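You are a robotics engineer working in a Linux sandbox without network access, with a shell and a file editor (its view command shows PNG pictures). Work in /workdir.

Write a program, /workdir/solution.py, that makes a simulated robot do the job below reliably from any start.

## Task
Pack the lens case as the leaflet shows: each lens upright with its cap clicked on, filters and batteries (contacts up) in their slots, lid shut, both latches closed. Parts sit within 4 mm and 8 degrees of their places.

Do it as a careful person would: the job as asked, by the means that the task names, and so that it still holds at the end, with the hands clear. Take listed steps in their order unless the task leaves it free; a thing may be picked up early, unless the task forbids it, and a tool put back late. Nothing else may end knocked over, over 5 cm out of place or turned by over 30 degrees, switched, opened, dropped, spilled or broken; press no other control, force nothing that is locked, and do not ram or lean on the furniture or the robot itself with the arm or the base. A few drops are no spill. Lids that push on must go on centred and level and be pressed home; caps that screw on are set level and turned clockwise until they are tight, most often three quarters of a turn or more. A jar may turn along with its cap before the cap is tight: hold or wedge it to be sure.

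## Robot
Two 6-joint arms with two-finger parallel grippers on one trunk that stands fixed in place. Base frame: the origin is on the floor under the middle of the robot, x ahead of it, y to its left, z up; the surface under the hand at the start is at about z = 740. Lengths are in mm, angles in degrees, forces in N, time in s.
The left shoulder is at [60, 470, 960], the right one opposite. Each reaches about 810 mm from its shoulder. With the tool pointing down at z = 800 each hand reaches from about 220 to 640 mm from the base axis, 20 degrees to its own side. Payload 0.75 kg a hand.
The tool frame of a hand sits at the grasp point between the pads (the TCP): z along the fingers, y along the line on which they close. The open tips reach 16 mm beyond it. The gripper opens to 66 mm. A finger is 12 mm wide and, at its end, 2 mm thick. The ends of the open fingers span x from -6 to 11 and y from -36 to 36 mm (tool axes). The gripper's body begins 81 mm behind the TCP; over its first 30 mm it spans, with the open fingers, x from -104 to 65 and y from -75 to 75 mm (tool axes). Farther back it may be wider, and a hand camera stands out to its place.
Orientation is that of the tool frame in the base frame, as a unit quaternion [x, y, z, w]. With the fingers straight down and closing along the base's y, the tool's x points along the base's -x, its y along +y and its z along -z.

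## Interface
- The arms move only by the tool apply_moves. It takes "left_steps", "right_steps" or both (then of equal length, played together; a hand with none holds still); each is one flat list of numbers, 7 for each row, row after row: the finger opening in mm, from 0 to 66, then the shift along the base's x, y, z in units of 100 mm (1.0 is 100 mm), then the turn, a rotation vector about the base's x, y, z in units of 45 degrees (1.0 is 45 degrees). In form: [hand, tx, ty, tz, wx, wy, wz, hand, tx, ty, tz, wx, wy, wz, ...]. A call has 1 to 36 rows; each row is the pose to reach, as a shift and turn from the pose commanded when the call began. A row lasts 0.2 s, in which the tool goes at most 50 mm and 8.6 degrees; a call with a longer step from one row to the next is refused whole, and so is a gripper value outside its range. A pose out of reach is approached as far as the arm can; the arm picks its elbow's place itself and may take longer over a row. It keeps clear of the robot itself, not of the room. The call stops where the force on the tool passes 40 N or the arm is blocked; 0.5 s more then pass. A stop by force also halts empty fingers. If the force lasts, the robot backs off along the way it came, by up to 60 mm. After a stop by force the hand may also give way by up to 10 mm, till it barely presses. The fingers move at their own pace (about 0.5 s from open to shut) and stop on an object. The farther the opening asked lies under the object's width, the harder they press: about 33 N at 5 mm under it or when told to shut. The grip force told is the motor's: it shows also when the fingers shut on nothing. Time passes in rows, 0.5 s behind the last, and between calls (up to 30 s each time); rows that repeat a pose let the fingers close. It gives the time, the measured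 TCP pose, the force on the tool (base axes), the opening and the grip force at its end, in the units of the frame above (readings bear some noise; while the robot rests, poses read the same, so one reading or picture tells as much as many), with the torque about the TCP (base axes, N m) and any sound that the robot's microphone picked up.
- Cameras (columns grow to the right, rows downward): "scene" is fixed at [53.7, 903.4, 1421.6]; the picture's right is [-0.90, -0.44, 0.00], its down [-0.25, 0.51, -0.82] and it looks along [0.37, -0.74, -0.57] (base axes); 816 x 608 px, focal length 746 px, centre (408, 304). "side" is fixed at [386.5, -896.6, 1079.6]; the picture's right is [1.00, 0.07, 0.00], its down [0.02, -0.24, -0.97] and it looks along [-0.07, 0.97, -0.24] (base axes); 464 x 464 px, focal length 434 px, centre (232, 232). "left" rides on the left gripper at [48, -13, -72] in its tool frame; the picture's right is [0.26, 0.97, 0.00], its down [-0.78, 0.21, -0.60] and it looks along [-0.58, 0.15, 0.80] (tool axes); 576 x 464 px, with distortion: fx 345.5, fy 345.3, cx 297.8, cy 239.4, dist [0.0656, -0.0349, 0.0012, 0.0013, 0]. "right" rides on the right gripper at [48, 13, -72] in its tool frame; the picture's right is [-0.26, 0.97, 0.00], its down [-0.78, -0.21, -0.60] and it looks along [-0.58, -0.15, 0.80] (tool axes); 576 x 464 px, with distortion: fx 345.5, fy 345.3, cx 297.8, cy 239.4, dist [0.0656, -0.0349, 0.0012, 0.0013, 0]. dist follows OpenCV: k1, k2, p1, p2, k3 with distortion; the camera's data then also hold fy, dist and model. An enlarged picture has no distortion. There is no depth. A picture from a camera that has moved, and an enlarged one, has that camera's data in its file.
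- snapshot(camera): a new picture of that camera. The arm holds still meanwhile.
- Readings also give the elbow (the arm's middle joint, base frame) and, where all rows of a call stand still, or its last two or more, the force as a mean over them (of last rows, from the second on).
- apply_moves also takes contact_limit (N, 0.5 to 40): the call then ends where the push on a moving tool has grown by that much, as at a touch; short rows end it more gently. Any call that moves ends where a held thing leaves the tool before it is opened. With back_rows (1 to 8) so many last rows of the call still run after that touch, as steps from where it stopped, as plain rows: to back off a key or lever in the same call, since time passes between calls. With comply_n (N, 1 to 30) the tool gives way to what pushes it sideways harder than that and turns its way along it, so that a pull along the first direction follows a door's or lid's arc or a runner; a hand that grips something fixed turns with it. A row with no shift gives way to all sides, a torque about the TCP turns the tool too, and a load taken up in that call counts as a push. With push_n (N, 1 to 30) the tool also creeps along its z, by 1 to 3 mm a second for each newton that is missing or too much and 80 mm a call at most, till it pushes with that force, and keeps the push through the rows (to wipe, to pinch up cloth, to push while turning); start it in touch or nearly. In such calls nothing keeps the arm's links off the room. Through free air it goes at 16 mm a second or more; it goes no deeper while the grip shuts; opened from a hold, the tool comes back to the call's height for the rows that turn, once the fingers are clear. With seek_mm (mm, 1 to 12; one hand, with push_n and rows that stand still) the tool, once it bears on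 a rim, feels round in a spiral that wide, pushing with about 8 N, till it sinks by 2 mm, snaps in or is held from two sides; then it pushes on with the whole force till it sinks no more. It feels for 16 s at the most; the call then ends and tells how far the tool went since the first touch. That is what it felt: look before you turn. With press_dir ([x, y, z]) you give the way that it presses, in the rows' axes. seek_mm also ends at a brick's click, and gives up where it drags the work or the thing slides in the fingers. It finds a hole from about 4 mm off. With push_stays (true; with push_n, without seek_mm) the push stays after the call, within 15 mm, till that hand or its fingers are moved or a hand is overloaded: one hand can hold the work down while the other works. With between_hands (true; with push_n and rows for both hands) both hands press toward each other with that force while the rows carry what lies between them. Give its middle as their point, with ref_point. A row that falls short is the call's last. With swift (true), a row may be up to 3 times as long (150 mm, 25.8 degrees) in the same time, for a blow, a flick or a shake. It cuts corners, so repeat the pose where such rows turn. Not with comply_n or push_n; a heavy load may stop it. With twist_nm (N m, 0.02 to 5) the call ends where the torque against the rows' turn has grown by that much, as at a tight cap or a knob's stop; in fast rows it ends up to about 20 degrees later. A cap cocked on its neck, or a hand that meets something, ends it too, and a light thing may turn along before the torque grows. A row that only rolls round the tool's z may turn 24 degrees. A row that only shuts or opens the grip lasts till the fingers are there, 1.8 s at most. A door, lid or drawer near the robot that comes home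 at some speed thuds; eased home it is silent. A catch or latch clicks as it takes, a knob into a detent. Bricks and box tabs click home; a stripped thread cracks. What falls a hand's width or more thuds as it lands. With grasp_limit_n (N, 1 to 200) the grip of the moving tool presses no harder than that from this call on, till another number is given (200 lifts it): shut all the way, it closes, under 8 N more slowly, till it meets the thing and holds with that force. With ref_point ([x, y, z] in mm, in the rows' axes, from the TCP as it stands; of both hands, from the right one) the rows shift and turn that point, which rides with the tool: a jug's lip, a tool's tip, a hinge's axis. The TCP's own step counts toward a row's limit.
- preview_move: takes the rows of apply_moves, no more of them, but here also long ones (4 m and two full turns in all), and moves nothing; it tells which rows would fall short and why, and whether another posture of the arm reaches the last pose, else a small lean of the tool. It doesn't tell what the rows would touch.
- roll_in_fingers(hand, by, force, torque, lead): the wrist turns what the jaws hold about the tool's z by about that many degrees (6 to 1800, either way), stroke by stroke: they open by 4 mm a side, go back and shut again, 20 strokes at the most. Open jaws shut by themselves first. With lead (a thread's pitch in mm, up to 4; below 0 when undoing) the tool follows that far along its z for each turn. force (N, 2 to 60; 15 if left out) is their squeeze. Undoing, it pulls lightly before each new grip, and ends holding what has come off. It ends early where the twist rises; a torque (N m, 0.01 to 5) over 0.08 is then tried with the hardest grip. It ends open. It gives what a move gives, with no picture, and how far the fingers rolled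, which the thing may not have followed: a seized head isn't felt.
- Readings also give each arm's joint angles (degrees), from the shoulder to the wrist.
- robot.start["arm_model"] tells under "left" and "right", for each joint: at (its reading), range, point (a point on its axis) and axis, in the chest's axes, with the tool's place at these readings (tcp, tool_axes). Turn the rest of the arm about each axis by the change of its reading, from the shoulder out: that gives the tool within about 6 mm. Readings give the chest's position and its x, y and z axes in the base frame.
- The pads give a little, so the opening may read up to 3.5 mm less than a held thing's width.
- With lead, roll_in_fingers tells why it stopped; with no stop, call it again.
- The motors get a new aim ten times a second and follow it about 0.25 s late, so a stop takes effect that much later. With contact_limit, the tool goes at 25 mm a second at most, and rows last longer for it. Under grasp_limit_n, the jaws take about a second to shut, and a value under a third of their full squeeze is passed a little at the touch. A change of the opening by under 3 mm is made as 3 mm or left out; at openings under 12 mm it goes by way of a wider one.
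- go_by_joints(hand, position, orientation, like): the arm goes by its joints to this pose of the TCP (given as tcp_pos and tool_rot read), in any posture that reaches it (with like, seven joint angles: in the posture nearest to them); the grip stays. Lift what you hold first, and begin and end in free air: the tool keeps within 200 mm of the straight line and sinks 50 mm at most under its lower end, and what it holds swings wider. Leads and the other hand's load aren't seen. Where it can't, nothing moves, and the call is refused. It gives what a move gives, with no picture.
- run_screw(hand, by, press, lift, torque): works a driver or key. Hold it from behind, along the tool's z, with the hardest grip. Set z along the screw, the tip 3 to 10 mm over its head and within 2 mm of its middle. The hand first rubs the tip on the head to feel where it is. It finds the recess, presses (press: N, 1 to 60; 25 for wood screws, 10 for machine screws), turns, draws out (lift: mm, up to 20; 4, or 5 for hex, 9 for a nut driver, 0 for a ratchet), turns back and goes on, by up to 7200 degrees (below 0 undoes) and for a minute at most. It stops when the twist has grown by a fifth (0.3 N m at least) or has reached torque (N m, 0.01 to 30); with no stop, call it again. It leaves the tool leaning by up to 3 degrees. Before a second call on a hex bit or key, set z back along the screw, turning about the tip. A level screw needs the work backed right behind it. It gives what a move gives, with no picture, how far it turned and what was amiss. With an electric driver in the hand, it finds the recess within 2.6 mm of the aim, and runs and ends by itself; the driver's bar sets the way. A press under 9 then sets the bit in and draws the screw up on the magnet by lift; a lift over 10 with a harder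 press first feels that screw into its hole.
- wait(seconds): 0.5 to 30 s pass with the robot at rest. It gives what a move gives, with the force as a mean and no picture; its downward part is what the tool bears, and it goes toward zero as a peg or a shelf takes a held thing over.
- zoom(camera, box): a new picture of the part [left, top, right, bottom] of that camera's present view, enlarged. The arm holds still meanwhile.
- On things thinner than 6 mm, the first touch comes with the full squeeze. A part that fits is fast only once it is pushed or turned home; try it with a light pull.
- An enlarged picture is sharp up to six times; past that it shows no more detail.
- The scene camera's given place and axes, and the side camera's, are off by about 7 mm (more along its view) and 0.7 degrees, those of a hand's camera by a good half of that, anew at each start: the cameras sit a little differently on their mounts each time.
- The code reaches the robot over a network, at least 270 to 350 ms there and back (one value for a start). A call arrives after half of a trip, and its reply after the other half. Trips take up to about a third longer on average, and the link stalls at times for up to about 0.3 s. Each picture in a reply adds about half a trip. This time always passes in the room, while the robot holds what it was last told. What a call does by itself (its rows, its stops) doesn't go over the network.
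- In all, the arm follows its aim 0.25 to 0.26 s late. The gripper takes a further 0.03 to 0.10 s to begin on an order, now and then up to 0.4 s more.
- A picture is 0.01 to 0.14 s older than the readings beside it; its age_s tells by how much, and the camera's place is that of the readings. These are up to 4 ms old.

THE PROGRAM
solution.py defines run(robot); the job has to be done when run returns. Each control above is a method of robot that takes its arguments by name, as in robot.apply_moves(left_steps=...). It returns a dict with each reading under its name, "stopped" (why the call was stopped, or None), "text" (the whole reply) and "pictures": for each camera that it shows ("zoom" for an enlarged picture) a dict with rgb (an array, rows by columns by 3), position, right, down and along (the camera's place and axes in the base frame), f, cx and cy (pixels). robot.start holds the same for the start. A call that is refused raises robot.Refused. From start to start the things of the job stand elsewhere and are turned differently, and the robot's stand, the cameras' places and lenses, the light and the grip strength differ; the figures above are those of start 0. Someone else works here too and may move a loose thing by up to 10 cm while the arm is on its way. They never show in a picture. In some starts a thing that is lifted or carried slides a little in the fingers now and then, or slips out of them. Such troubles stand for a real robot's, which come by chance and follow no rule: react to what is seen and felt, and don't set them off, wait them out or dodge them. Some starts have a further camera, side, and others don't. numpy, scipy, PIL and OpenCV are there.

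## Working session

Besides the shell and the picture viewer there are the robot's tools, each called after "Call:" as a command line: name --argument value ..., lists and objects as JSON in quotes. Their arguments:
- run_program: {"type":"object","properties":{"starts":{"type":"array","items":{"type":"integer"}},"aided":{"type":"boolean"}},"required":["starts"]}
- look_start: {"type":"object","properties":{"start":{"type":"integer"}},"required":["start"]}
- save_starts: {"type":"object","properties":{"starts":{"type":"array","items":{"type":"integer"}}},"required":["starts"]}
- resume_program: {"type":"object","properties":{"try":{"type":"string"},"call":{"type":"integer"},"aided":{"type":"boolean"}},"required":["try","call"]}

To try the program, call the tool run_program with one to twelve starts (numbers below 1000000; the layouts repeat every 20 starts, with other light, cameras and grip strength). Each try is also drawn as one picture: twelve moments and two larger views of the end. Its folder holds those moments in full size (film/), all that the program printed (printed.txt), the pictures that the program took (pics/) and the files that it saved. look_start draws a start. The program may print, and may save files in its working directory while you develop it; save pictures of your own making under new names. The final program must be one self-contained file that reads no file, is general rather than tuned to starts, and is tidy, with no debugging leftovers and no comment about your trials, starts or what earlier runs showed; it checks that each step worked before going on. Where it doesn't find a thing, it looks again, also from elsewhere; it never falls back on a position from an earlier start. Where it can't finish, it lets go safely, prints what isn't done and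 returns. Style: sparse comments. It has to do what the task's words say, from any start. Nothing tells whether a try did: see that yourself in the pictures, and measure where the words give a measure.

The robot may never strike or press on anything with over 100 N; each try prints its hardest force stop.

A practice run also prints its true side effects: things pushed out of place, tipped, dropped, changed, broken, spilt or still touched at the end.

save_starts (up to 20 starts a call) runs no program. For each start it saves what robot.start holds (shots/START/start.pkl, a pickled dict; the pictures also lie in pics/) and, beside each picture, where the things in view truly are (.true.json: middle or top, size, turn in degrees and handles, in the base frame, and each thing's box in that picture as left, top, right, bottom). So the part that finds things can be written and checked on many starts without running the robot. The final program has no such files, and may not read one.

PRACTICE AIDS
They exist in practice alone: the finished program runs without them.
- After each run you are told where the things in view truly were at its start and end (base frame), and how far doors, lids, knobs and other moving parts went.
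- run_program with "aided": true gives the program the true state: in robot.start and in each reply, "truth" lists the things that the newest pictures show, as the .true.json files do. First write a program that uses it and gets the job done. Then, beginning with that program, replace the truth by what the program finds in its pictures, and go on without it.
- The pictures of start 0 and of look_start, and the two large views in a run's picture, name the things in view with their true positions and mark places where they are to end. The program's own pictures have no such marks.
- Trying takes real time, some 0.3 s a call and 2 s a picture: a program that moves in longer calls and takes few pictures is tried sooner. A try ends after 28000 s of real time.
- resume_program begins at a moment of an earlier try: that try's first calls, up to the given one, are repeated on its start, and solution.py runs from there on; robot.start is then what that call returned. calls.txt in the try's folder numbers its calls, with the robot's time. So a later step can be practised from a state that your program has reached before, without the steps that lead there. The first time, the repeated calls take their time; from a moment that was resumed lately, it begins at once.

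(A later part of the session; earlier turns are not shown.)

Call:
run_program --starts '[0,2,4,5,7,10,12,13,14,15,18,19]' --aided true

```text
start 0: the program ran to its end; ended at 1146 s after 490 calls; force stops 2, the hardest at 48 N; side effects: none; picture: runs/026_start0/film.png
truly, at the start (base frame, mm): wide lens middle [431.0, 207.0, 776.0], turned 0.0 degrees; normal lens middle [518.0, 407.0, 779.0], turned 146.0 degrees; portrait lens middle [525.0, 245.0, 782.0], turned -90.0 degrees; long lens middle [284.0, 255.0, 785.0], turned -52.0 degrees; amber filter middle [330.0, -245.0, 778.0], turned -90.0 degrees; daylight filter middle [330.0, -295.0, 778.0], turned -90.0 degrees; dense filter middle [330.0, -195.0, 778.0], turned -90.0 degrees; camera battery middle [379.0, 277.0, 779.0], turned 100.0 degrees; camera battery middle [393.0, 346.0, 779.0], turned 111.0 degrees; wide lens cap middle [341.0, -344.0, 756.0], turned 3.0 degrees; normal lens cap middle [580.0, -304.0, 753.0], turned -13.0 degrees; portrait lens cap middle [477.0, -200.0, 756.0], turned -156.0 degrees; long lens cap middle [430.0, -300.0, 756.0], turned -90.0 degrees; left case latch middle [287.0, 105.0, 780.0], turned to 75.0 degrees (shut 0.0, open 75.0); lens case lid middle [552.0, 20.0, 882.0], turned to 100.0 degrees (shut 0.0, open 100.0); lens case middle [399.0, 20.0, 773.0], turned -90.0 degrees
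truly, at the end (base frame, mm): wide lens middle [434.0, 122.0, 784.0], turned -124.0 degrees; normal lens middle [434.0, 61.0, 787.0], turned -49.0 degrees; portrait lens middle [434.0, -7.0, 790.0], turned -128.0 degrees; long lens middle [433.0, -81.0, 793.0], turned 67.0 degrees; amber filter middle [356.0, 131.0, 784.0], turned 90.0 degrees; daylight filter middle [355.0, 89.0, 784.0], turned 90.0 degrees; dense filter middle [356.0, 49.0, 784.0], turned 90.0 degrees; camera battery middle [356.0, -79.0, 787.0], turned -90.0 degrees; camera battery middle [355.0, -20.0, 787.0], turned -90.0 degrees; wide lens cap middle [434.0, 122.0, 812.0], turned -61.0 degrees; normal lens cap middle [434.0, 61.0, 818.0], turned 24.0 degrees; portrait lens cap middle [434.0, -7.0, 824.0], turned -169.0 degrees; long lens cap middle [433.0, -81.0, 830.0], turned 91.0 degrees; right case latch middle [287.0, -65.0, 780.0], turned to 75.0 degrees (shut 0.0, open 75.0); leaflet middle [691.0, 380.0, 873.0], turned -92.0 degrees; left case latch middle [287.0, 105.0, 780.0], turned to 75.0 degrees (shut 0.0, open 75.0)
truly, parts that move: left case latch turns from 0 (shut) to 75 (open) degrees: 75 at the start, 75 to 75 on the way, 75 at the end; lens case lid turns from 0 (shut) to 100 (open) degrees: 100 at the start, -0 to 100 on the way, -0 at the end; right case latch turns from 0 (shut) to 75 (open) degrees: 75 at the start, 75 to 75 on the way, 75 at the end
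Not done: the lid is not shut: stopped in row 36 (right hand): the force on the tool passed its limit at 48 N (the readings are from after the stop); the commanded pose is now the measured one; the lid and the latches are open

start 2: the program ran to its end; ended at 1215 s after 485 calls; force stops 0; side effects: none; picture: runs/026_start2/film.png
truly, at the start (base frame, mm): wide lens middle [293.0, 234.0, 776.0], turned 47.0 degrees; normal lens middle [313.0, 399.0, 779.0], turned -170.0 degrees; portrait lens middle [416.0, 224.0, 782.0], turned -16.0 degrees; long lens middle [425.0, 345.0, 785.0], turned -90.0 degrees; amber filter middle [330.0, -245.0, 778.0], turned -90.0 degrees; daylight filter middle [330.0, -295.0, 778.0], turned -90.0 degrees; dense filter middle [330.0, -195.0, 778.0], turned -90.0 degrees; camera battery middle [502.0, 371.0, 779.0], turned 161.0 degrees; camera battery middle [331.0, 317.0, 779.0], turned -132.0 degrees; wide lens cap middle [544.0, -366.0, 756.0], turned 66.0 degrees; normal lens cap middle [407.0, -189.0, 756.0], turned -75.0 degrees; portrait lens cap middle [573.0, -190.0, 756.0], turned 158.0 degrees; long lens cap middle [444.0, -327.0, 756.0], turned -147.0 degrees; left case latch middle [287.0, 105.0, 780.0], turned to 75.0 degrees (shut 0.0, open 75.0); lens case middle [399.0, 20.0, 773.0], turned -90.0 degrees; lens case lid middle [552.0, 20.0, 882.0], turned to 100.0 degrees (shut 0.0, open 100.0)
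truly, at the end (base frame, mm): wide lens middle [432.0, 122.0, 784.0], turned -168.0 degrees; normal lens middle [432.0, 59.0, 787.0], turned 34.0 degrees; portrait lens middle [433.0, -7.0, 790.0], turned 106.0 degrees; long lens middle [434.0, -81.0, 793.0], turned 9.0 degrees; amber filter middle [355.0, 130.0, 784.0], turned 90.0 degrees; daylight filter middle [355.0, 89.0, 784.0], turned -89.0 degrees; dense filter middle [355.0, 46.0, 784.0], turned 90.0 degrees; camera battery middle [354.0, -20.0, 787.0], turned 90.0 degrees; camera battery middle [354.0, -81.0, 787.0], turned -90.0 degrees; wide lens cap middle [432.0, 122.0, 812.0], turned -128.0 degrees; normal lens cap middle [432.0, 59.0, 818.0], turned -169.0 degrees; portrait lens cap middle [433.0, -7.0, 824.0], turned 120.0 degrees; long lens cap middle [434.0, -81.0, 830.0], turned -5.0 degrees; right case latch middle [307.0, -66.0, 795.0], turned to -0.0 degrees (shut 0.0, open 75.0); left case latch middle [307.0, 104.0, 795.0], turned to -0.0 degrees (shut 0.0, open 75.0); white lead middle [640.0, -276.0, 743.0]
truly, parts that move: left case latch turns from 0 (shut) to 75 (open) degrees: 75 at the start, -0 to 75 on the way, -0 at the end; lens case lid turns from 0 (shut) to 100 (open) degrees: 100 at the start, -0 to 100 on the way, -0 at the end; right case latch turns from 0 (shut) to 75 (open) degrees: 75 at the start, -0 to 75 on the way, -0 at the end
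The case is packed, shut and latched.

start 4: the program ran to its end; ended at 1380 s after 604 calls; force stops 0; side effects: none; picture: runs/026_start4/film.png
truly, at the start (base frame, mm): wide lens middle [559.0, 367.0, 776.0], turned 44.0 degrees; normal lens middle [308.0, 412.0, 779.0], turned 48.0 degrees; portrait lens middle [525.0, 245.0, 782.0], turned -90.0 degrees; long lens middle [425.0, 345.0, 785.0], turned -90.0 degrees; amber filter middle [330.0, -245.0, 778.0], turned -90.0 degrees; daylight filter middle [330.0, -295.0, 778.0], turned -90.0 degrees; dense filter middle [330.0, -195.0, 778.0], turned -90.0 degrees; camera battery middle [237.0, 270.0, 750.0], turned 16.0 degrees; camera battery middle [506.0, 297.0, 779.0], turned 93.0 degrees; wide lens cap middle [525.0, -300.0, 756.0], turned -90.0 degrees; normal lens cap middle [531.0, -366.0, 756.0], turned 162.0 degrees; portrait lens cap middle [558.0, -202.0, 756.0], turned -113.0 degrees; long lens cap middle [420.0, -351.0, 756.0], turned 104.0 degrees; left case latch middle [287.0, 105.0, 780.0], turned to 75.0 degrees (shut 0.0, open 75.0); right case latch middle [287.0, -65.0, 780.0], turned to 75.0 degrees (shut 0.0, open 75.0); lens case middle [399.0, 20.0, 773.0], turned -90.0 degrees
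truly, at the end (base frame, mm): wide lens middle [434.0, 122.0, 784.0], turned 39.0 degrees; normal lens middle [433.0, 62.0, 787.0], turned -101.0 degrees; portrait lens middle [434.0, -6.0, 790.0], turned -120.0 degrees; long lens middle [434.0, -82.0, 793.0], turned 29.0 degrees; amber filter middle [356.0, 132.0, 784.0], turned 90.0 degrees; daylight filter middle [356.0, 89.0, 784.0], turned 90.0 degrees; dense filter middle [356.0, 49.0, 784.0], turned 90.0 degrees; camera battery middle [356.0, -80.0, 787.0], turned -90.0 degrees; camera battery middle [356.0, -21.0, 787.0], turned 90.0 degrees; wide lens cap middle [434.0, 122.0, 812.0], turned 75.0 degrees; normal lens cap middle [437.0, -284.0, 756.0], turned -173.0 degrees; portrait lens cap middle [434.0, -6.0, 824.0], turned 157.0 degrees; long lens cap middle [434.0, -82.0, 830.0], turned -105.0 degrees; right case latch middle [287.0, -65.0, 780.0], turned to 75.0 degrees (shut 0.0, open 75.0); left case latch middle [287.0, 105.0, 780.0], turned to 75.0 degrees (shut 0.0, open 75.0); white lead middle [640.0, -276.0, 743.0]
truly, parts that move: left case latch turns from 0 (shut) to 75 (open) degrees: 75 at the start, 75 to 75 on the way, 75 at the end; right case latch turns from 0 (shut) to 75 (open) degrees: 75 at the start, 75 to 75 on the way, 75 at the end; lens case lid turns from 0 (shut) to 100 (open) degrees: 100 at the start, 100 to 100 on the way, 100 at the end
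Not done: blue cap is not packed: no clear way; the lid and the latches are open

start 5: the program ran to its end; ended at 1077 s after 438 calls; force stops 0; side effects: none; picture: runs/026_start5/film.png
truly, at the start (base frame, mm): wide lens middle [552.0, 341.0, 776.0], turned 175.0 degrees; normal lens middle [501.0, 473.0, 764.0], turned 1.0 degrees; portrait lens middle [545.0, 272.0, 782.0], turned -101.0 degrees; long lens middle [419.0, 329.0, 785.0], turned -105.0 degrees; amber filter middle [330.0, -245.0, 778.0], turned -90.0 degrees; daylight filter middle [330.0, -295.0, 778.0], turned -90.0 degrees; dense filter middle [330.0, -195.0, 778.0], turned -90.0 degrees; camera battery middle [297.0, 269.0, 779.0], turned 70.0 degrees; camera battery middle [300.0, 373.0, 779.0], turned -141.0 degrees; wide lens cap middle [339.0, -348.0, 756.0], turned 69.0 degrees; normal lens cap middle [445.0, -169.0, 756.0], turned 98.0 degrees; portrait lens cap middle [577.0, -313.0, 754.0], turned -158.0 degrees; long lens cap middle [477.0, -305.0, 756.0], turned -11.0 degrees; left case latch middle [287.0, 105.0, 780.0], turned to 75.0 degrees (shut 0.0, open 75.0); lens case middle [399.0, 20.0, 773.0], turned -90.0 degrees; lens case lid middle [552.0, 20.0, 882.0], turned to 100.0 degrees (shut 0.0, open 100.0)
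truly, at the end (base frame, mm): wide lens middle [433.0, 124.0, 784.0], turned -146.0 degrees; normal lens middle [432.0, 60.0, 787.0], turned 10.0 degrees; portrait lens middle [432.0, -6.0, 790.0], turned -141.0 degrees; long lens middle [432.0, -82.0, 793.0], turned 85.0 degrees; amber filter middle [354.0, 133.0, 784.0], turned 90.0 degrees; daylight filter middle [355.0, 89.0, 784.0], turned 90.0 degrees; dense filter middle [354.0, 49.0, 784.0], turned 90.0 degrees; camera battery middle [355.0, -80.0, 787.0], turned -90.0 degrees; camera battery middle [354.0, -20.0, 787.0], turned -90.0 degrees; wide lens cap middle [433.0, 124.0, 812.0], turned -10.0 degrees; normal lens cap middle [432.0, 60.0, 818.0], turned 19.0 degrees; portrait lens cap middle [432.0, -6.0, 824.0], turned -131.0 degrees; long lens cap middle [432.0, -82.0, 830.0], turned -174.0 degrees; right case latch middle [306.0, -65.0, 795.0], turned to -0.0 degrees (shut 0.0, open 75.0); left case latch middle [306.0, 105.0, 795.0], turned to -0.0 degrees (shut 0.0, open 75.0); leaflet middle [699.0, 409.0, 873.0], turned -91.0 degrees
truly, parts that move: left case latch turns from 0 (shut) to 75 (open) degrees: 75 at the start, -0 to 75 on the way, -0 at the end; lens case lid turns from 0 (shut) to 100 (open) degrees: 100 at the start, -0 to 100 on the way, -0 at the end; right case latch turns from 0 (shut) to 75 (open) degrees: 75 at the start, -0 to 75 on the way, -0 at the end
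The case is packed, shut and latched.

start 7: the program ran to its end; ended at 1210 s after 520 calls; force stops 0; side effects: none; picture: runs/026_start7/film.png
truly, at the start (base frame, mm): wide lens middle [357.0, 518.0, 762.0], turned 3.0 degrees; normal lens middle [431.0, 527.0, 764.0], turned 2.0 degrees; portrait lens middle [600.0, 328.0, 782.0], turned -76.0 degrees; long lens middle [516.0, 384.0, 785.0], turned 12.0 degrees; amber filter middle [380.0, -195.0, 778.0], turned -90.0 degrees; daylight filter middle [380.0, -245.0, 778.0], turned -90.0 degrees; dense filter middle [380.0, -145.0, 778.0], turned -90.0 degrees; camera battery middle [349.0, 361.0, 779.0], turned 159.0 degrees; camera battery middle [411.0, 390.0, 779.0], turned -18.0 degrees; wide lens cap middle [624.0, -228.0, 755.0], turned 136.0 degrees; normal lens cap middle [469.0, -128.0, 756.0], turned -147.0 degrees; portrait lens cap middle [562.0, -131.0, 756.0], turned -166.0 degrees; long lens cap middle [491.0, -271.0, 756.0], turned 144.0 degrees; left case latch middle [337.0, 155.0, 780.0], turned to 75.0 degrees (shut 0.0, open 75.0); right case latch middle [337.0, -15.0, 780.0], turned to 75.0 degrees (shut 0.0, open 75.0); lens case middle [449.0, 70.0, 773.0], turned -90.0 degrees
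truly, at the end (base frame, mm): wide lens middle [479.0, 175.0, 784.0], turned 115.0 degrees; normal lens middle [480.0, 112.0, 787.0], turned -87.0 degrees; portrait lens middle [480.0, 45.0, 790.0], turned -95.0 degrees; long lens middle [482.0, -29.0, 793.0], turned 180.0 degrees; amber filter middle [402.0, 183.0, 784.0], turned 91.0 degrees; daylight filter middle [402.0, 141.0, 784.0], turned -88.0 degrees; dense filter middle [404.0, 98.0, 784.0], turned 91.0 degrees; camera battery middle [405.0, -29.0, 787.0], turned 90.0 degrees; camera battery middle [403.0, 31.0, 787.0], turned 91.0 degrees; wide lens cap middle [479.0, 175.0, 812.0], turned 32.0 degrees; normal lens cap middle [480.0, 112.0, 818.0], turned 141.0 degrees; portrait lens cap middle [480.0, 45.0, 824.0], turned -176.0 degrees; long lens cap middle [482.0, -29.0, 830.0], turned 14.0 degrees; left case latch middle [334.0, 155.0, 780.0], turned to 75.0 degrees (shut 0.0, open 75.0); right case latch middle [335.0, -15.0, 780.0], turned to 75.0 degrees (shut 0.0, open 75.0); white lead middle [690.0, -226.0, 743.0]
truly, parts that move: left case latch turns from 0 (shut) to 75 (open) degrees: 75 at the start, 75 to 75 on the way, 75 at the end; right case latch turns from 0 (shut) to 75 (open) degrees: 75 at the start, 75 to 75 on the way, 75 at the end; lens case lid turns from 0 (shut) to 100 (open) degrees: 100 at the start, 100 to 100 on the way, 100 at the end
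Not done: the lid is not shut: out of reach; the lid and the latches are open

start 10: the program ran to its end; ended at 1222 s after 496 calls; force stops 0; side effects: none; picture: runs/026_start10/film.png
truly, at the start (base frame, mm): wide lens middle [358.0, 208.0, 776.0], turned 29.0 degrees; normal lens middle [508.0, 391.0, 779.0], turned -61.0 degrees; portrait lens middle [542.0, 238.0, 782.0], turned -69.0 degrees; long lens middle [418.0, 364.0, 785.0], turned -126.0 degrees; amber filter middle [330.0, -245.0, 778.0], turned -90.0 degrees; daylight filter middle [330.0, -295.0, 778.0], turned -90.0 degrees; dense filter middle [330.0, -195.0, 778.0], turned -90.0 degrees; camera battery middle [360.0, 293.0, 779.0], turned 101.0 degrees; camera battery middle [295.0, 330.0, 779.0], turned 57.0 degrees; wide lens cap middle [417.0, -204.0, 756.0], turned -36.0 degrees; normal lens cap middle [562.0, -371.0, 756.0], turned -89.0 degrees; portrait lens cap middle [525.0, -205.0, 756.0], turned -90.0 degrees; long lens cap middle [446.0, -283.0, 756.0], turned -99.0 degrees; left case latch middle [287.0, 105.0, 780.0], turned to 75.0 degrees (shut 0.0, open 75.0); right case latch middle [287.0, -65.0, 780.0], turned to 75.0 degrees (shut 0.0, open 75.0); lens case middle [399.0, 20.0, 773.0], turned -90.0 degrees
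truly, at the end (base frame, mm): wide lens middle [432.0, 121.0, 784.0], turned 166.0 degrees; normal lens middle [433.0, 60.0, 787.0], turned 107.0 degrees; portrait lens middle [433.0, -9.0, 790.0], turned -90.0 degrees; long lens middle [432.0, -81.0, 793.0], turned -28.0 degrees; amber filter middle [354.0, 130.0, 784.0], turned 90.0 degrees; daylight filter middle [354.0, 89.0, 784.0], turned 90.0 degrees; dense filter middle [355.0, 47.0, 784.0], turned 90.0 degrees; camera battery middle [354.0, -80.0, 787.0], turned -90.0 degrees; camera battery middle [355.0, -20.0, 787.0], turned -90.0 degrees; wide lens cap middle [432.0, 121.0, 812.0], turned -143.0 degrees; normal lens cap middle [433.0, 60.0, 818.0], turned -180.0 degrees; portrait lens cap middle [433.0, -9.0, 824.0], turned 166.0 degrees; long lens cap middle [432.0, -81.0, 830.0], turned 13.0 degrees; right case latch middle [307.0, -66.0, 795.0], turned to -0.0 degrees (shut 0.0, open 75.0); left case latch middle [307.0, 104.0, 795.0], turned to -0.0 degrees (shut 0.0, open 75.0); white lead middle [640.0, -276.0, 743.0]
truly, parts that move: left case latch turns from 0 (shut) to 75 (open) degrees: 75 at the start, -0 to 75 on the way, -0 at the end; right case latch turns from 0 (shut) to 75 (open) degrees: 75 at the start, -0 to 75 on the way, -0 at the end; lens case lid turns from 0 (shut) to 100 (open) degrees: 100 at the start, -0 to 100 on the way, -0 at the end
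The case is packed, shut and latched.

start 12: the program ran to its end; ended at 1169 s after 469 calls; force stops 0; side effects: none; picture: runs/026_start12/film.png
truly, at the start (base frame, mm): wide lens middle [426.0, 217.0, 776.0], turned -65.0 degrees; normal lens middle [544.0, 357.0, 779.0], turned -5.0 degrees; portrait lens middle [525.0, 245.0, 782.0], turned -90.0 degrees; long lens middle [453.0, 354.0, 785.0], turned 9.0 degrees; amber filter middle [330.0, -245.0, 778.0], turned -90.0 degrees; daylight filter middle [330.0, -295.0, 778.0], turned -90.0 degrees; dense filter middle [330.0, -195.0, 778.0], turned -90.0 degrees; camera battery middle [313.0, 386.0, 779.0], turned -32.0 degrees; camera battery middle [351.0, 286.0, 779.0], turned -126.0 degrees; wide lens cap middle [550.0, -319.0, 756.0], turned 16.0 degrees; normal lens cap middle [459.0, -177.0, 756.0], turned -128.0 degrees; portrait lens cap middle [562.0, -193.0, 756.0], turned -108.0 degrees; long lens cap middle [468.0, -357.0, 756.0], turned -79.0 degrees; left case latch middle [287.0, 105.0, 780.0], turned to 75.0 degrees (shut 0.0, open 75.0); right case latch middle [287.0, -65.0, 780.0], turned to 75.0 degrees (shut 0.0, open 75.0); lens case middle [399.0, 20.0, 773.0], turned -90.0 degrees
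truly, at the end (base frame, mm): wide lens middle [433.0, 122.0, 784.0], turned -96.0 degrees; normal lens middle [432.0, 60.0, 787.0], turned -138.0 degrees; portrait lens middle [434.0, -8.0, 790.0], turned 12.0 degrees; long lens middle [432.0, -81.0, 793.0], turned 129.0 degrees; amber filter middle [354.0, 131.0, 784.0], turned 90.0 degrees; daylight filter middle [355.0, 89.0, 784.0], turned 90.0 degrees; dense filter middle [353.0, 47.0, 784.0], turned 90.0 degrees; camera battery middle [355.0, -82.0, 787.0], turned 89.0 degrees; camera battery middle [354.0, -21.0, 787.0], turned 90.0 degrees; wide lens cap middle [433.0, 122.0, 812.0], turned -58.0 degrees; normal lens cap middle [432.0, 60.0, 818.0], turned 163.0 degrees; portrait lens cap middle [434.0, -8.0, 824.0], turned -169.0 degrees; long lens cap middle [432.0, -81.0, 830.0], turned 1.0 degrees; right case latch middle [306.0, -66.0, 795.0], turned to -0.0 degrees (shut 0.0, open 75.0); left case latch middle [306.0, 104.0, 795.0], turned to -0.0 degrees (shut 0.0, open 75.0); white lead middle [640.0, -276.0, 743.0]
truly, parts that move: left case latch turns from 0 (shut) to 75 (open) degrees: 75 at the start, -0 to 75 on the way, -0 at the end; right case latch turns from 0 (shut) to 75 (open) degrees: 75 at the start, -0 to 75 on the way, -0 at the end; lens case lid turns from 0 (shut) to 100 (open) degrees: 100 at the start, -0 to 100 on the way, -0 at the end
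The case is packed, shut and latched.

start 13: the program ran to its end; ended at 1374 s after 561 calls; force stops 0; side effects: none; picture: runs/026_start13/film.png
truly, at the start (base frame, mm): wide lens middle [485.0, 471.0, 762.0], turned -175.0 degrees; normal lens middle [525.0, 345.0, 779.0], turned -90.0 degrees; portrait lens middle [490.0, 249.0, 782.0], turned 57.0 degrees; long lens middle [405.0, 347.0, 785.0], turned 26.0 degrees; amber filter middle [330.0, -245.0, 778.0], turned -90.0 degrees; daylight filter middle [330.0, -295.0, 778.0], turned -90.0 degrees; dense filter middle [330.0, -195.0, 778.0], turned -90.0 degrees; camera battery middle [419.0, 271.0, 779.0], turned -99.0 degrees; camera battery middle [329.0, 302.0, 779.0], turned -139.0 degrees; wide lens cap middle [540.0, -347.0, 756.0], turned -122.0 degrees; normal lens cap middle [352.0, -364.0, 756.0], turned -138.0 degrees; portrait lens cap middle [494.0, -199.0, 756.0], turned 180.0 degrees; long lens cap middle [409.0, -277.0, 756.0], turned -177.0 degrees; left case latch middle [287.0, 105.0, 780.0], turned to 75.0 degrees (shut 0.0, open 75.0); right case latch middle [287.0, -65.0, 780.0], turned to 75.0 degrees (shut 0.0, open 75.0); lens case lid middle [552.0, 20.0, 882.0], turned to 100.0 degrees (shut 0.0, open 100.0)
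truly, at the end (base frame, mm): wide lens middle [432.0, 123.0, 784.0], turned 43.0 degrees; normal lens middle [433.0, 60.0, 787.0], turned -112.0 degrees; portrait lens middle [432.0, -8.0, 790.0], turned 137.0 degrees; long lens middle [432.0, -81.0, 793.0], turned -130.0 degrees; amber filter middle [356.0, 130.0, 784.0], turned 90.0 degrees; daylight filter middle [356.0, 89.0, 784.0], turned 91.0 degrees; dense filter middle [356.0, 46.0, 784.0], turned 90.0 degrees; camera battery middle [354.0, -79.0, 787.0], turned 90.0 degrees; camera battery middle [355.0, -20.0, 787.0], turned 90.0 degrees; wide lens cap middle [432.0, 123.0, 812.0], turned -35.0 degrees; portrait lens cap middle [432.0, -8.0, 824.0], turned 160.0 degrees; long lens cap middle [432.0, -81.0, 830.0], turned -27.0 degrees; right case latch middle [307.0, -66.0, 795.0], turned to -0.0 degrees (shut 0.0, open 75.0); left case latch middle [307.0, 104.0, 795.0], turned to -0.0 degrees (shut 0.0, open 75.0); leaflet middle [691.0, 436.0, 873.0], turned -92.0 degrees; white lead middle [640.0, -276.0, 743.0]
truly, parts that move: left case latch turns from 0 (shut) to 75 (open) degrees: 75 at the start, -0 to 75 on the way, -0 at the end; right case latch turns from 0 (shut) to 75 (open) degrees: 75 at the start, -0 to 75 on the way, -0 at the end; lens case lid turns from 0 (shut) to 100 (open) degrees: 100 at the start, -0 to 100 on the way, -0 at the end
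The case is packed, shut and latched.

start 14: the program ran to its end; ended at 1407 s after 622 calls; force stops 0; side effects: none; picture: runs/026_start14/film.png
truly, at the start (base frame, mm): wide lens middle [435.0, 219.0, 776.0], turned 31.0 degrees; normal lens middle [531.0, 406.0, 779.0], turned 97.0 degrees; portrait lens middle [549.0, 264.0, 782.0], turned 125.0 degrees; long lens middle [394.0, 348.0, 785.0], turned -171.0 degrees; amber filter middle [330.0, -245.0, 778.0], turned -90.0 degrees; daylight filter middle [330.0, -295.0, 778.0], turned -90.0 degrees; dense filter middle [330.0, -195.0, 778.0], turned -90.0 degrees; camera battery middle [291.0, 286.0, 779.0], turned -72.0 degrees; camera battery middle [344.0, 257.0, 779.0], turned -85.0 degrees; wide lens cap middle [288.0, -372.0, 756.0], turned -26.0 degrees; normal lens cap middle [430.0, -205.0, 756.0], turned -90.0 degrees; portrait lens cap middle [581.0, -255.0, 753.0], turned -61.0 degrees; long lens cap middle [485.0, -341.0, 756.0], turned -23.0 degrees; left case latch middle [287.0, 105.0, 780.0], turned to 75.0 degrees (shut 0.0, open 75.0); right case latch middle [287.0, -65.0, 780.0], turned to 75.0 degrees (shut 0.0, open 75.0); lens case middle [399.0, 20.0, 773.0], turned -90.0 degrees
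truly, at the end (base frame, mm): wide lens middle [433.0, 122.0, 784.0], turned 11.0 degrees; normal lens middle [434.0, 60.0, 787.0], turned 128.0 degrees; portrait lens middle [432.0, -8.0, 790.0], turned 106.0 degrees; long lens middle [432.0, -82.0, 793.0], turned -84.0 degrees; amber filter middle [355.0, 130.0, 784.0], turned 90.0 degrees; daylight filter middle [354.0, 90.0, 784.0], turned 91.0 degrees; dense filter middle [355.0, 46.0, 784.0], turned 90.0 degrees; camera battery middle [356.0, -81.0, 787.0], turned -90.0 degrees; camera battery middle [354.0, -20.0, 787.0], turned 90.0 degrees; wide lens cap middle [433.0, 122.0, 812.0], turned -150.0 degrees; normal lens cap middle [434.0, 60.0, 818.0], turned 159.0 degrees; portrait lens cap middle [432.0, -8.0, 824.0], turned -25.0 degrees; long lens cap middle [432.0, -82.0, 830.0], turned 66.0 degrees; right case latch middle [287.0, -66.0, 780.0], turned to 75.0 degrees (shut 0.0, open 75.0); left case latch middle [287.0, 104.0, 780.0], turned to 75.0 degrees (shut 0.0, open 75.0); leaflet middle [712.0, 388.0, 873.0], turned -92.0 degrees
truly, parts that move: left case latch turns from 0 (shut) to 75 (open) degrees: 75 at the start, 75 to 75 on the way, 75 at the end; right case latch turns from 0 (shut) to 75 (open) degrees: 75 at the start, 75 to 75 on the way, 75 at the end; lens case lid turns from 0 (shut) to 100 (open) degrees: 100 at the start, 100 to 100 on the way, 100 at the end
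Not done: battery is not packed: no hand can bring it to its seat; the lid and the latches are open

start 15: the program ran to its end; ended at 1341 s after 520 calls; force stops 0; side effects: none; picture: runs/026_start15/film.png
truly, at the start (base frame, mm): wide lens middle [429.0, 411.0, 776.0], turned 174.0 degrees; normal lens middle [547.0, 402.0, 779.0], turned -41.0 degrees; portrait lens middle [552.0, 219.0, 782.0], turned -155.0 degrees; long lens middle [394.0, 337.0, 785.0], turned -94.0 degrees; amber filter middle [330.0, -245.0, 778.0], turned -90.0 degrees; daylight filter middle [330.0, -295.0, 778.0], turned -90.0 degrees; dense filter middle [330.0, -195.0, 778.0], turned -90.0 degrees; camera battery middle [330.0, 255.0, 779.0], turned -90.0 degrees; camera battery middle [319.0, 391.0, 779.0], turned -113.0 degrees; wide lens cap middle [462.0, -378.0, 756.0], turned 15.0 degrees; normal lens cap middle [568.0, -324.0, 756.0], turned 60.0 degrees; portrait lens cap middle [546.0, -188.0, 756.0], turned -178.0 degrees; long lens cap middle [430.0, -300.0, 756.0], turned -90.0 degrees; left case latch middle [287.0, 105.0, 780.0], turned to 75.0 degrees (shut 0.0, open 75.0); right case latch middle [287.0, -65.0, 780.0], turned to 75.0 degrees (shut 0.0, open 75.0); lens case middle [399.0, 20.0, 773.0], turned -90.0 degrees
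truly, at the end (base frame, mm): wide lens middle [431.0, 121.0, 784.0], turned -21.0 degrees; normal lens middle [431.0, 60.0, 787.0], turned -66.0 degrees; portrait lens middle [431.0, -9.0, 790.0], turned -126.0 degrees; long lens middle [431.0, -84.0, 793.0], turned 34.0 degrees; amber filter middle [353.0, 130.0, 784.0], turned 90.0 degrees; daylight filter middle [353.0, 88.0, 784.0], turned 91.0 degrees; dense filter middle [353.0, 46.0, 784.0], turned 90.0 degrees; camera battery middle [353.0, -21.0, 787.0], turned 90.0 degrees; camera battery middle [355.0, -81.0, 787.0], turned -91.0 degrees; wide lens cap middle [431.0, 121.0, 812.0], turned -134.0 degrees; normal lens cap middle [431.0, 60.0, 818.0], turned 136.0 degrees; portrait lens cap middle [431.0, -9.0, 824.0], turned 132.0 degrees; long lens cap middle [431.0, -84.0, 830.0], turned 80.0 degrees; right case latch middle [306.0, -66.0, 795.0], turned to -0.0 degrees (shut 0.0, open 75.0); left case latch middle [306.0, 104.0, 795.0], turned to -0.0 degrees (shut 0.0, open 75.0); white lead middle [640.0, -276.0, 743.0]
truly, parts that move: left case latch turns from 0 (shut) to 75 (open) degrees: 75 at the start, -0 to 75 on the way, -0 at the end; right case latch turns from 0 (shut) to 75 (open) degrees: 75 at the start, -0 to 75 on the way, -0 at the end; lens case lid turns from 0 (shut) to 100 (open) degrees: 100 at the start, -0 to 100 on the way, -0 at the end
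The case is packed, shut and latched.

start 18: the program ran to its end; ended at 1289 s after 533 calls; force stops 1, the hardest at 40 N; side effects: none; picture: runs/026_start18/film.png
truly, at the start (base frame, mm): wide lens middle [395.0, 262.0, 776.0], turned 19.0 degrees; normal lens middle [559.0, 467.0, 779.0], turned -3.0 degrees; portrait lens middle [525.0, 295.0, 782.0], turned -90.0 degrees; long lens middle [358.0, 438.0, 785.0], turned -83.0 degrees; amber filter middle [330.0, -195.0, 778.0], turned -90.0 degrees; daylight filter middle [330.0, -245.0, 778.0], turned -90.0 degrees; dense filter middle [330.0, -145.0, 778.0], turned -90.0 degrees; camera battery middle [413.0, 344.0, 779.0], turned -84.0 degrees; camera battery middle [288.0, 427.0, 779.0], turned 146.0 degrees; wide lens cap middle [567.0, -315.0, 756.0], turned 2.0 degrees; normal lens cap middle [475.0, -123.0, 756.0], turned 135.0 degrees; portrait lens cap middle [560.0, -167.0, 756.0], turned 100.0 degrees; long lens cap middle [452.0, -246.0, 756.0], turned -96.0 degrees; right case latch middle [287.0, -15.0, 780.0], turned to 75.0 degrees (shut 0.0, open 75.0); left case latch middle [287.0, 155.0, 780.0], turned to 75.0 degrees (shut 0.0, open 75.0); lens case lid middle [552.0, 70.0, 882.0], turned to 100.0 degrees (shut 0.0, open 100.0)
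truly, at the end (base frame, mm): wide lens middle [432.0, 173.0, 784.0], turned -20.0 degrees; normal lens middle [432.0, 111.0, 787.0], turned -29.0 degrees; portrait lens middle [433.0, 42.0, 790.0], turned -130.0 degrees; long lens middle [433.0, -32.0, 793.0], turned 67.0 degrees; amber filter middle [355.0, 183.0, 784.0], turned -90.0 degrees; daylight filter middle [355.0, 139.0, 784.0], turned 90.0 degrees; dense filter middle [356.0, 98.0, 784.0], turned 90.0 degrees; camera battery middle [354.0, 31.0, 787.0], turned -91.0 degrees; camera battery middle [355.0, -30.0, 787.0], turned -90.0 degrees; wide lens cap middle [432.0, 173.0, 812.0], turned 12.0 degrees; normal lens cap middle [432.0, 111.0, 818.0], turned 77.0 degrees; portrait lens cap middle [433.0, 42.0, 824.0], turned 83.0 degrees; long lens cap middle [433.0, -32.0, 830.0], turned 41.0 degrees; left case latch middle [307.0, 155.0, 795.0], turned to -0.0 degrees (shut 0.0, open 75.0); right case latch middle [307.0, -15.0, 795.0], turned to -0.0 degrees (shut 0.0, open 75.0); leaflet middle [711.0, 480.0, 873.0], turned -90.0 degrees
truly, parts that move: right case latch turns from 0 (shut) to 75 (open) degrees: 75 at the start, -0 to 75 on the way, -0 at the end; left case latch turns from 0 (shut) to 75 (open) degrees: 75 at the start, -0 to 75 on the way, -0 at the end; lens case lid turns from 0 (shut) to 100 (open) degrees: 100 at the start, -0 to 100 on the way, -0 at the end
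The case is packed, shut and latched.

start 19: the program ran to its end; ended at 1208 s after 483 calls; force stops 0; side effects: none; picture: runs/026_start19/film.png
truly, at the start (base frame, mm): wide lens middle [498.0, 409.0, 776.0], turned 177.0 degrees; normal lens middle [515.0, 343.0, 779.0], turned -15.0 degrees; portrait lens middle [514.0, 260.0, 782.0], turned -58.0 degrees; long lens middle [410.0, 391.0, 785.0], turned -116.0 degrees; amber filter middle [330.0, -245.0, 778.0], turned -90.0 degrees; daylight filter middle [330.0, -295.0, 778.0], turned -90.0 degrees; dense filter middle [330.0, -195.0, 778.0], turned -90.0 degrees; camera battery middle [333.0, 286.0, 779.0], turned -50.0 degrees; camera battery middle [441.0, 282.0, 779.0], turned -10.0 degrees; wide lens cap middle [296.0, -368.0, 756.0], turned -168.0 degrees; normal lens cap middle [467.0, -200.0, 756.0], turned -110.0 degrees; portrait lens cap middle [561.0, -169.0, 756.0], turned 106.0 degrees; long lens cap middle [451.0, -318.0, 756.0], turned 2.0 degrees; left case latch middle [287.0, 105.0, 780.0], turned to 75.0 degrees (shut 0.0, open 75.0); lens case lid middle [552.0, 20.0, 882.0], turned to 100.0 degrees (shut 0.0, open 100.0); right case latch middle [287.0, -65.0, 780.0], turned to 75.0 degrees (shut 0.0, open 75.0)
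truly, at the end (base frame, mm): wide lens middle [433.0, 122.0, 784.0], turned -51.0 degrees; normal lens middle [431.0, 61.0, 787.0], turned 151.0 degrees; portrait lens middle [432.0, -8.0, 790.0], turned 20.0 degrees; long lens middle [431.0, -82.0, 793.0], turned 75.0 degrees; amber filter middle [354.0, 132.0, 784.0], turned 90.0 degrees; daylight filter middle [354.0, 90.0, 784.0], turned 90.0 degrees; dense filter middle [353.0, 47.0, 784.0], turned 90.0 degrees; camera battery middle [353.0, -19.0, 787.0], turned 90.0 degrees; camera battery middle [355.0, -80.0, 787.0], turned -91.0 degrees; wide lens cap middle [433.0, 122.0, 812.0], turned 68.0 degrees; normal lens cap middle [431.0, 61.0, 818.0], turned 148.0 degrees; portrait lens cap middle [432.0, -8.0, 824.0], turned 45.0 degrees; long lens cap middle [431.0, -82.0, 830.0], turned 148.0 degrees; right case latch middle [306.0, -65.0, 795.0], turned to -0.0 degrees (shut 0.0, open 75.0); left case latch middle [306.0, 105.0, 795.0], turned to -0.0 degrees (shut 0.0, open 75.0); leaflet middle [696.0, 424.0, 873.0], turned -92.0 degrees
truly, parts that move: left case latch turns from 0 (shut) to 75 (open) degrees: 75 at the start, -0 to 75 on the way, -0 at the end; lens case lid turns from 0 (shut) to 100 (open) degrees: 100 at the start, -0 to 100 on the way, -0 at the end; right case latch turns from 0 (shut) to 75 (open) degrees: 75 at the start, -0 to 75 on the way, -0 at the end
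The case is packed, shut and latched.
```

```bash
cd /workdir; wc -l src/*; ls runs | tail -15
```

```text
   306 src/bench.py
    69 src/calib.py
   131 src/edges.py
    67 src/gripper.py
   221 src/hand.py
   297 src/job.py
   119 src/kin.py
   133 src/kit.py
   155 src/parts.py
   217 src/plan.py
   189 src/search.py
    95 src/shapes.py
   136 src/shut.py
    67 src/view.py
  2202 total
025_start6
025_start7
025_start8
026_start0
026_start10
026_start12
026_start13
026_start14
026_start15
026_start18
026_start19
026_start2
026_start4
026_start5
026_start7
```

```bash
cd /workdir; cat src/shut.py
```

```text
import numpy as np
from job import *


def fork(angle, inset, radius):
    """The open fingers astride the lid's right wall, in the case's frame; inset is how far they reach in."""
    lean, drop = np.interp(angle, [40, 100], [25, 5]), np.interp(angle, [0, 30, 100], [-2.5, 3, 10])
    z = rx(-lean) @ Y
    y = unit(UP - z * z[2])
    tip = (-np.interp(angle, [70, 100], [150, radius]), inset - CASE[1], -drop)
    return lid_pose(angle) @ tool_at(tip, np.column_stack([np.cross(y, z), y, z]), TIP - OPEN / 2 * Y)


class Job(Packer):
    def shut_lid(self):
        """Guides the lid down between the open fingers, so that it cannot fall."""
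        hand = self.hands[1]
        self.use(hand)
        hand.fingers(OPEN)
        radius = next((r for r in (150, 130, 110, 90, 70)
                       if all(posture(hand, self.case @ fork(LID_OPEN, inset, r)) is not None for inset in (-25, 13))), 70)
        self.travel(hand, self.case @ fork(LID_OPEN, -25, radius))
        hand.move(self.case @ fork(LID_OPEN, 13, radius), speed=12)
        self.lid = 0.0
        hand.move(*[self.case @ fork(angle, 13, radius) for angle in np.linspace(LID_OPEN, 8, 20)[1:]], speed=14)
        hand.move(*[self.case @ fork(0, inset, radius) for inset in (13, -15)], speed=2)
        away = self.case @ fork(0, -50, radius)
        hand.move(away, shifted(away, 50 * UP))

    def lid_is_shut(self):
        self.lid = 0.0
        view = self.view_of(carry(self.case, (RIM + LID) * UP), 220)
        top = carry(self.case, [(x, y, RIM + LID) for x in range(-70, 71, 10) for y in range(-120, 121, 10)])
        top = top[view.sees(top)] if view is not None else []
        if len(top) and np.mean(sample(view.maps[COLOUR_INDEX["yellow"]], view.project(top) / 2 + 0.75) > 0) > 0.6:
            return True
        self.lid = LID_OPEN
        return False

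    def steady_case(self, hand, keep_off):
        """Presses on the lid, so that the case stays put; gives the pose."""
        options = [(self.case @ fingertip((x, -y * hand.sign, RIM + LID + 2), tool_rot(-heading * hand.sign, tilt, spin)), -y / 20)
                   for x in (20, 50) for y in (40, 20, 0, -20, -40, -70) for heading in (45, 70, 90)
                   for tilt in (25, 35) for spin in (0, 180)]
        T = best_pose(hand, options, 0, self.room(extra=keep_off), 50)
        if T is None:
            raise Setback("no hand can steady the case")
        hand.fingers(0)
        self.travel(hand, shifted(T, 6 * UP), fine=True)
        hand.move(T, speed=5)
        hand.press(T, -25 * UP, 6)
        return T

    def close_latch(self, hand, other):
        """Lifts the latch between the fingers, then pushes it home with their tips while the other hand steadies the case."""
        def at(angle, r, out=0.0):
            return carry(self.case @ latch_pose(hand.side, angle), (-out, 0, r))

        def pinch(angle, tilt):
            return tool_at(at(angle, 35), self.case[:3, :3] @ tool_rot(0, tilt, 180), PINCH - UP)

        def push(angle, back=0.0):
            return tool_at(at(angle, 44, 2) - (back, 0, 14), self.case[:3, :3] @ tool_rot(0, 20, 180), (-1, 0, 16))

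        self.use(other)
        sweep = [shifted(T, h * UP) for T in (pinch(LATCH_OPEN, 20), pinch(30, 0), push(0)) for h in (0, 40, 80)]
        steady = self.steady_case(other, [solid for T in sweep for solid in gripper_solids(T, 50, 8)])
        self.use(hand, other)
        hand.fingers(50)
        self.travel(hand, shifted(pinch(LATCH_OPEN, 20), 18 * UP), hand.side, fine=True)
        self.look(hand)
        hand.hop(shifted(pinch(LATCH_OPEN, 20), 12 * UP))
        self.link.heard = ""
        hand.move(pinch(LATCH_OPEN, 20), speed=8, fine=True)
        hand.fingers(0, 20)
        hand.move(pinch(60, 10), pinch(45, 0), pinch(30, 0), speed=6)
        hand.fingers(45)
        hand.move(shifted(pinch(45, 10), (-10, 0, 28)), shifted(pinch(45, 20), (-35, 0, 20)))
        hand.fingers(0)
        hand.move(push(50, 14), speed=10, fine=True)
        hand.move(*[push(angle) for angle in (40, 25, 10, 0)], speed=5)
        if self.press_until(hand, push(0), self.case[:3, 0], "click", (4, 8, 12, 16, 20, 25, 30, 35)):
            self.latches[hand.side] = 0.0
        hand.move(push(0), push(0, 25), shifted(push(0, 25), 70 * UP), speed=10)
        other.move(steady, shifted(steady, 30 * UP))

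    def repeat(self, step, done, what):
        trouble = "it did not take"
        for _ in range(3):
            try:
                step()
            except Setback as setback:
                trouble = setback
                self.recover()
            if done():
                return
        raise Setback(f"{what}: {trouble}")

    def do(self):
        """Does the job and gives what is left undone."""
        self.start()
        self.survey()
        for _ in range(3):
            troubles = []
            for part in self.parts:
                try:
                    if not part.packed:
                        self.pack(part)
                except Setback as setback:
                    troubles.append(str(setback))
            self.inspect()
            if all(part.packed for part in self.parts):
                break
        else:
            return troubles or [f"{part.name} is not packed" for part in self.parts if not part.packed]
        self.repeat(self.shut_lid, self.lid_is_shut, "the lid is not shut")
        for hand, other in (self.hands, self.hands[::-1]):
            self.repeat(lambda: self.close_latch(hand, other), lambda: self.latches[hand.side] == 0,
                        f"the {hand.side} latch is not closed")
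        return []


def run(robot):
    job = Job(robot)
    try:
        undone = job.do()
    except Exception as trouble:
        undone = [str(trouble)]
    try:
        job.let_go()
        job.use()
    except Setback:
        job.recover()
    if job.lid:
        undone.append("the lid and the latches are open")
    print("Not done: " + "; ".join(undone) if undone else "The case is packed, shut and latched.")
```

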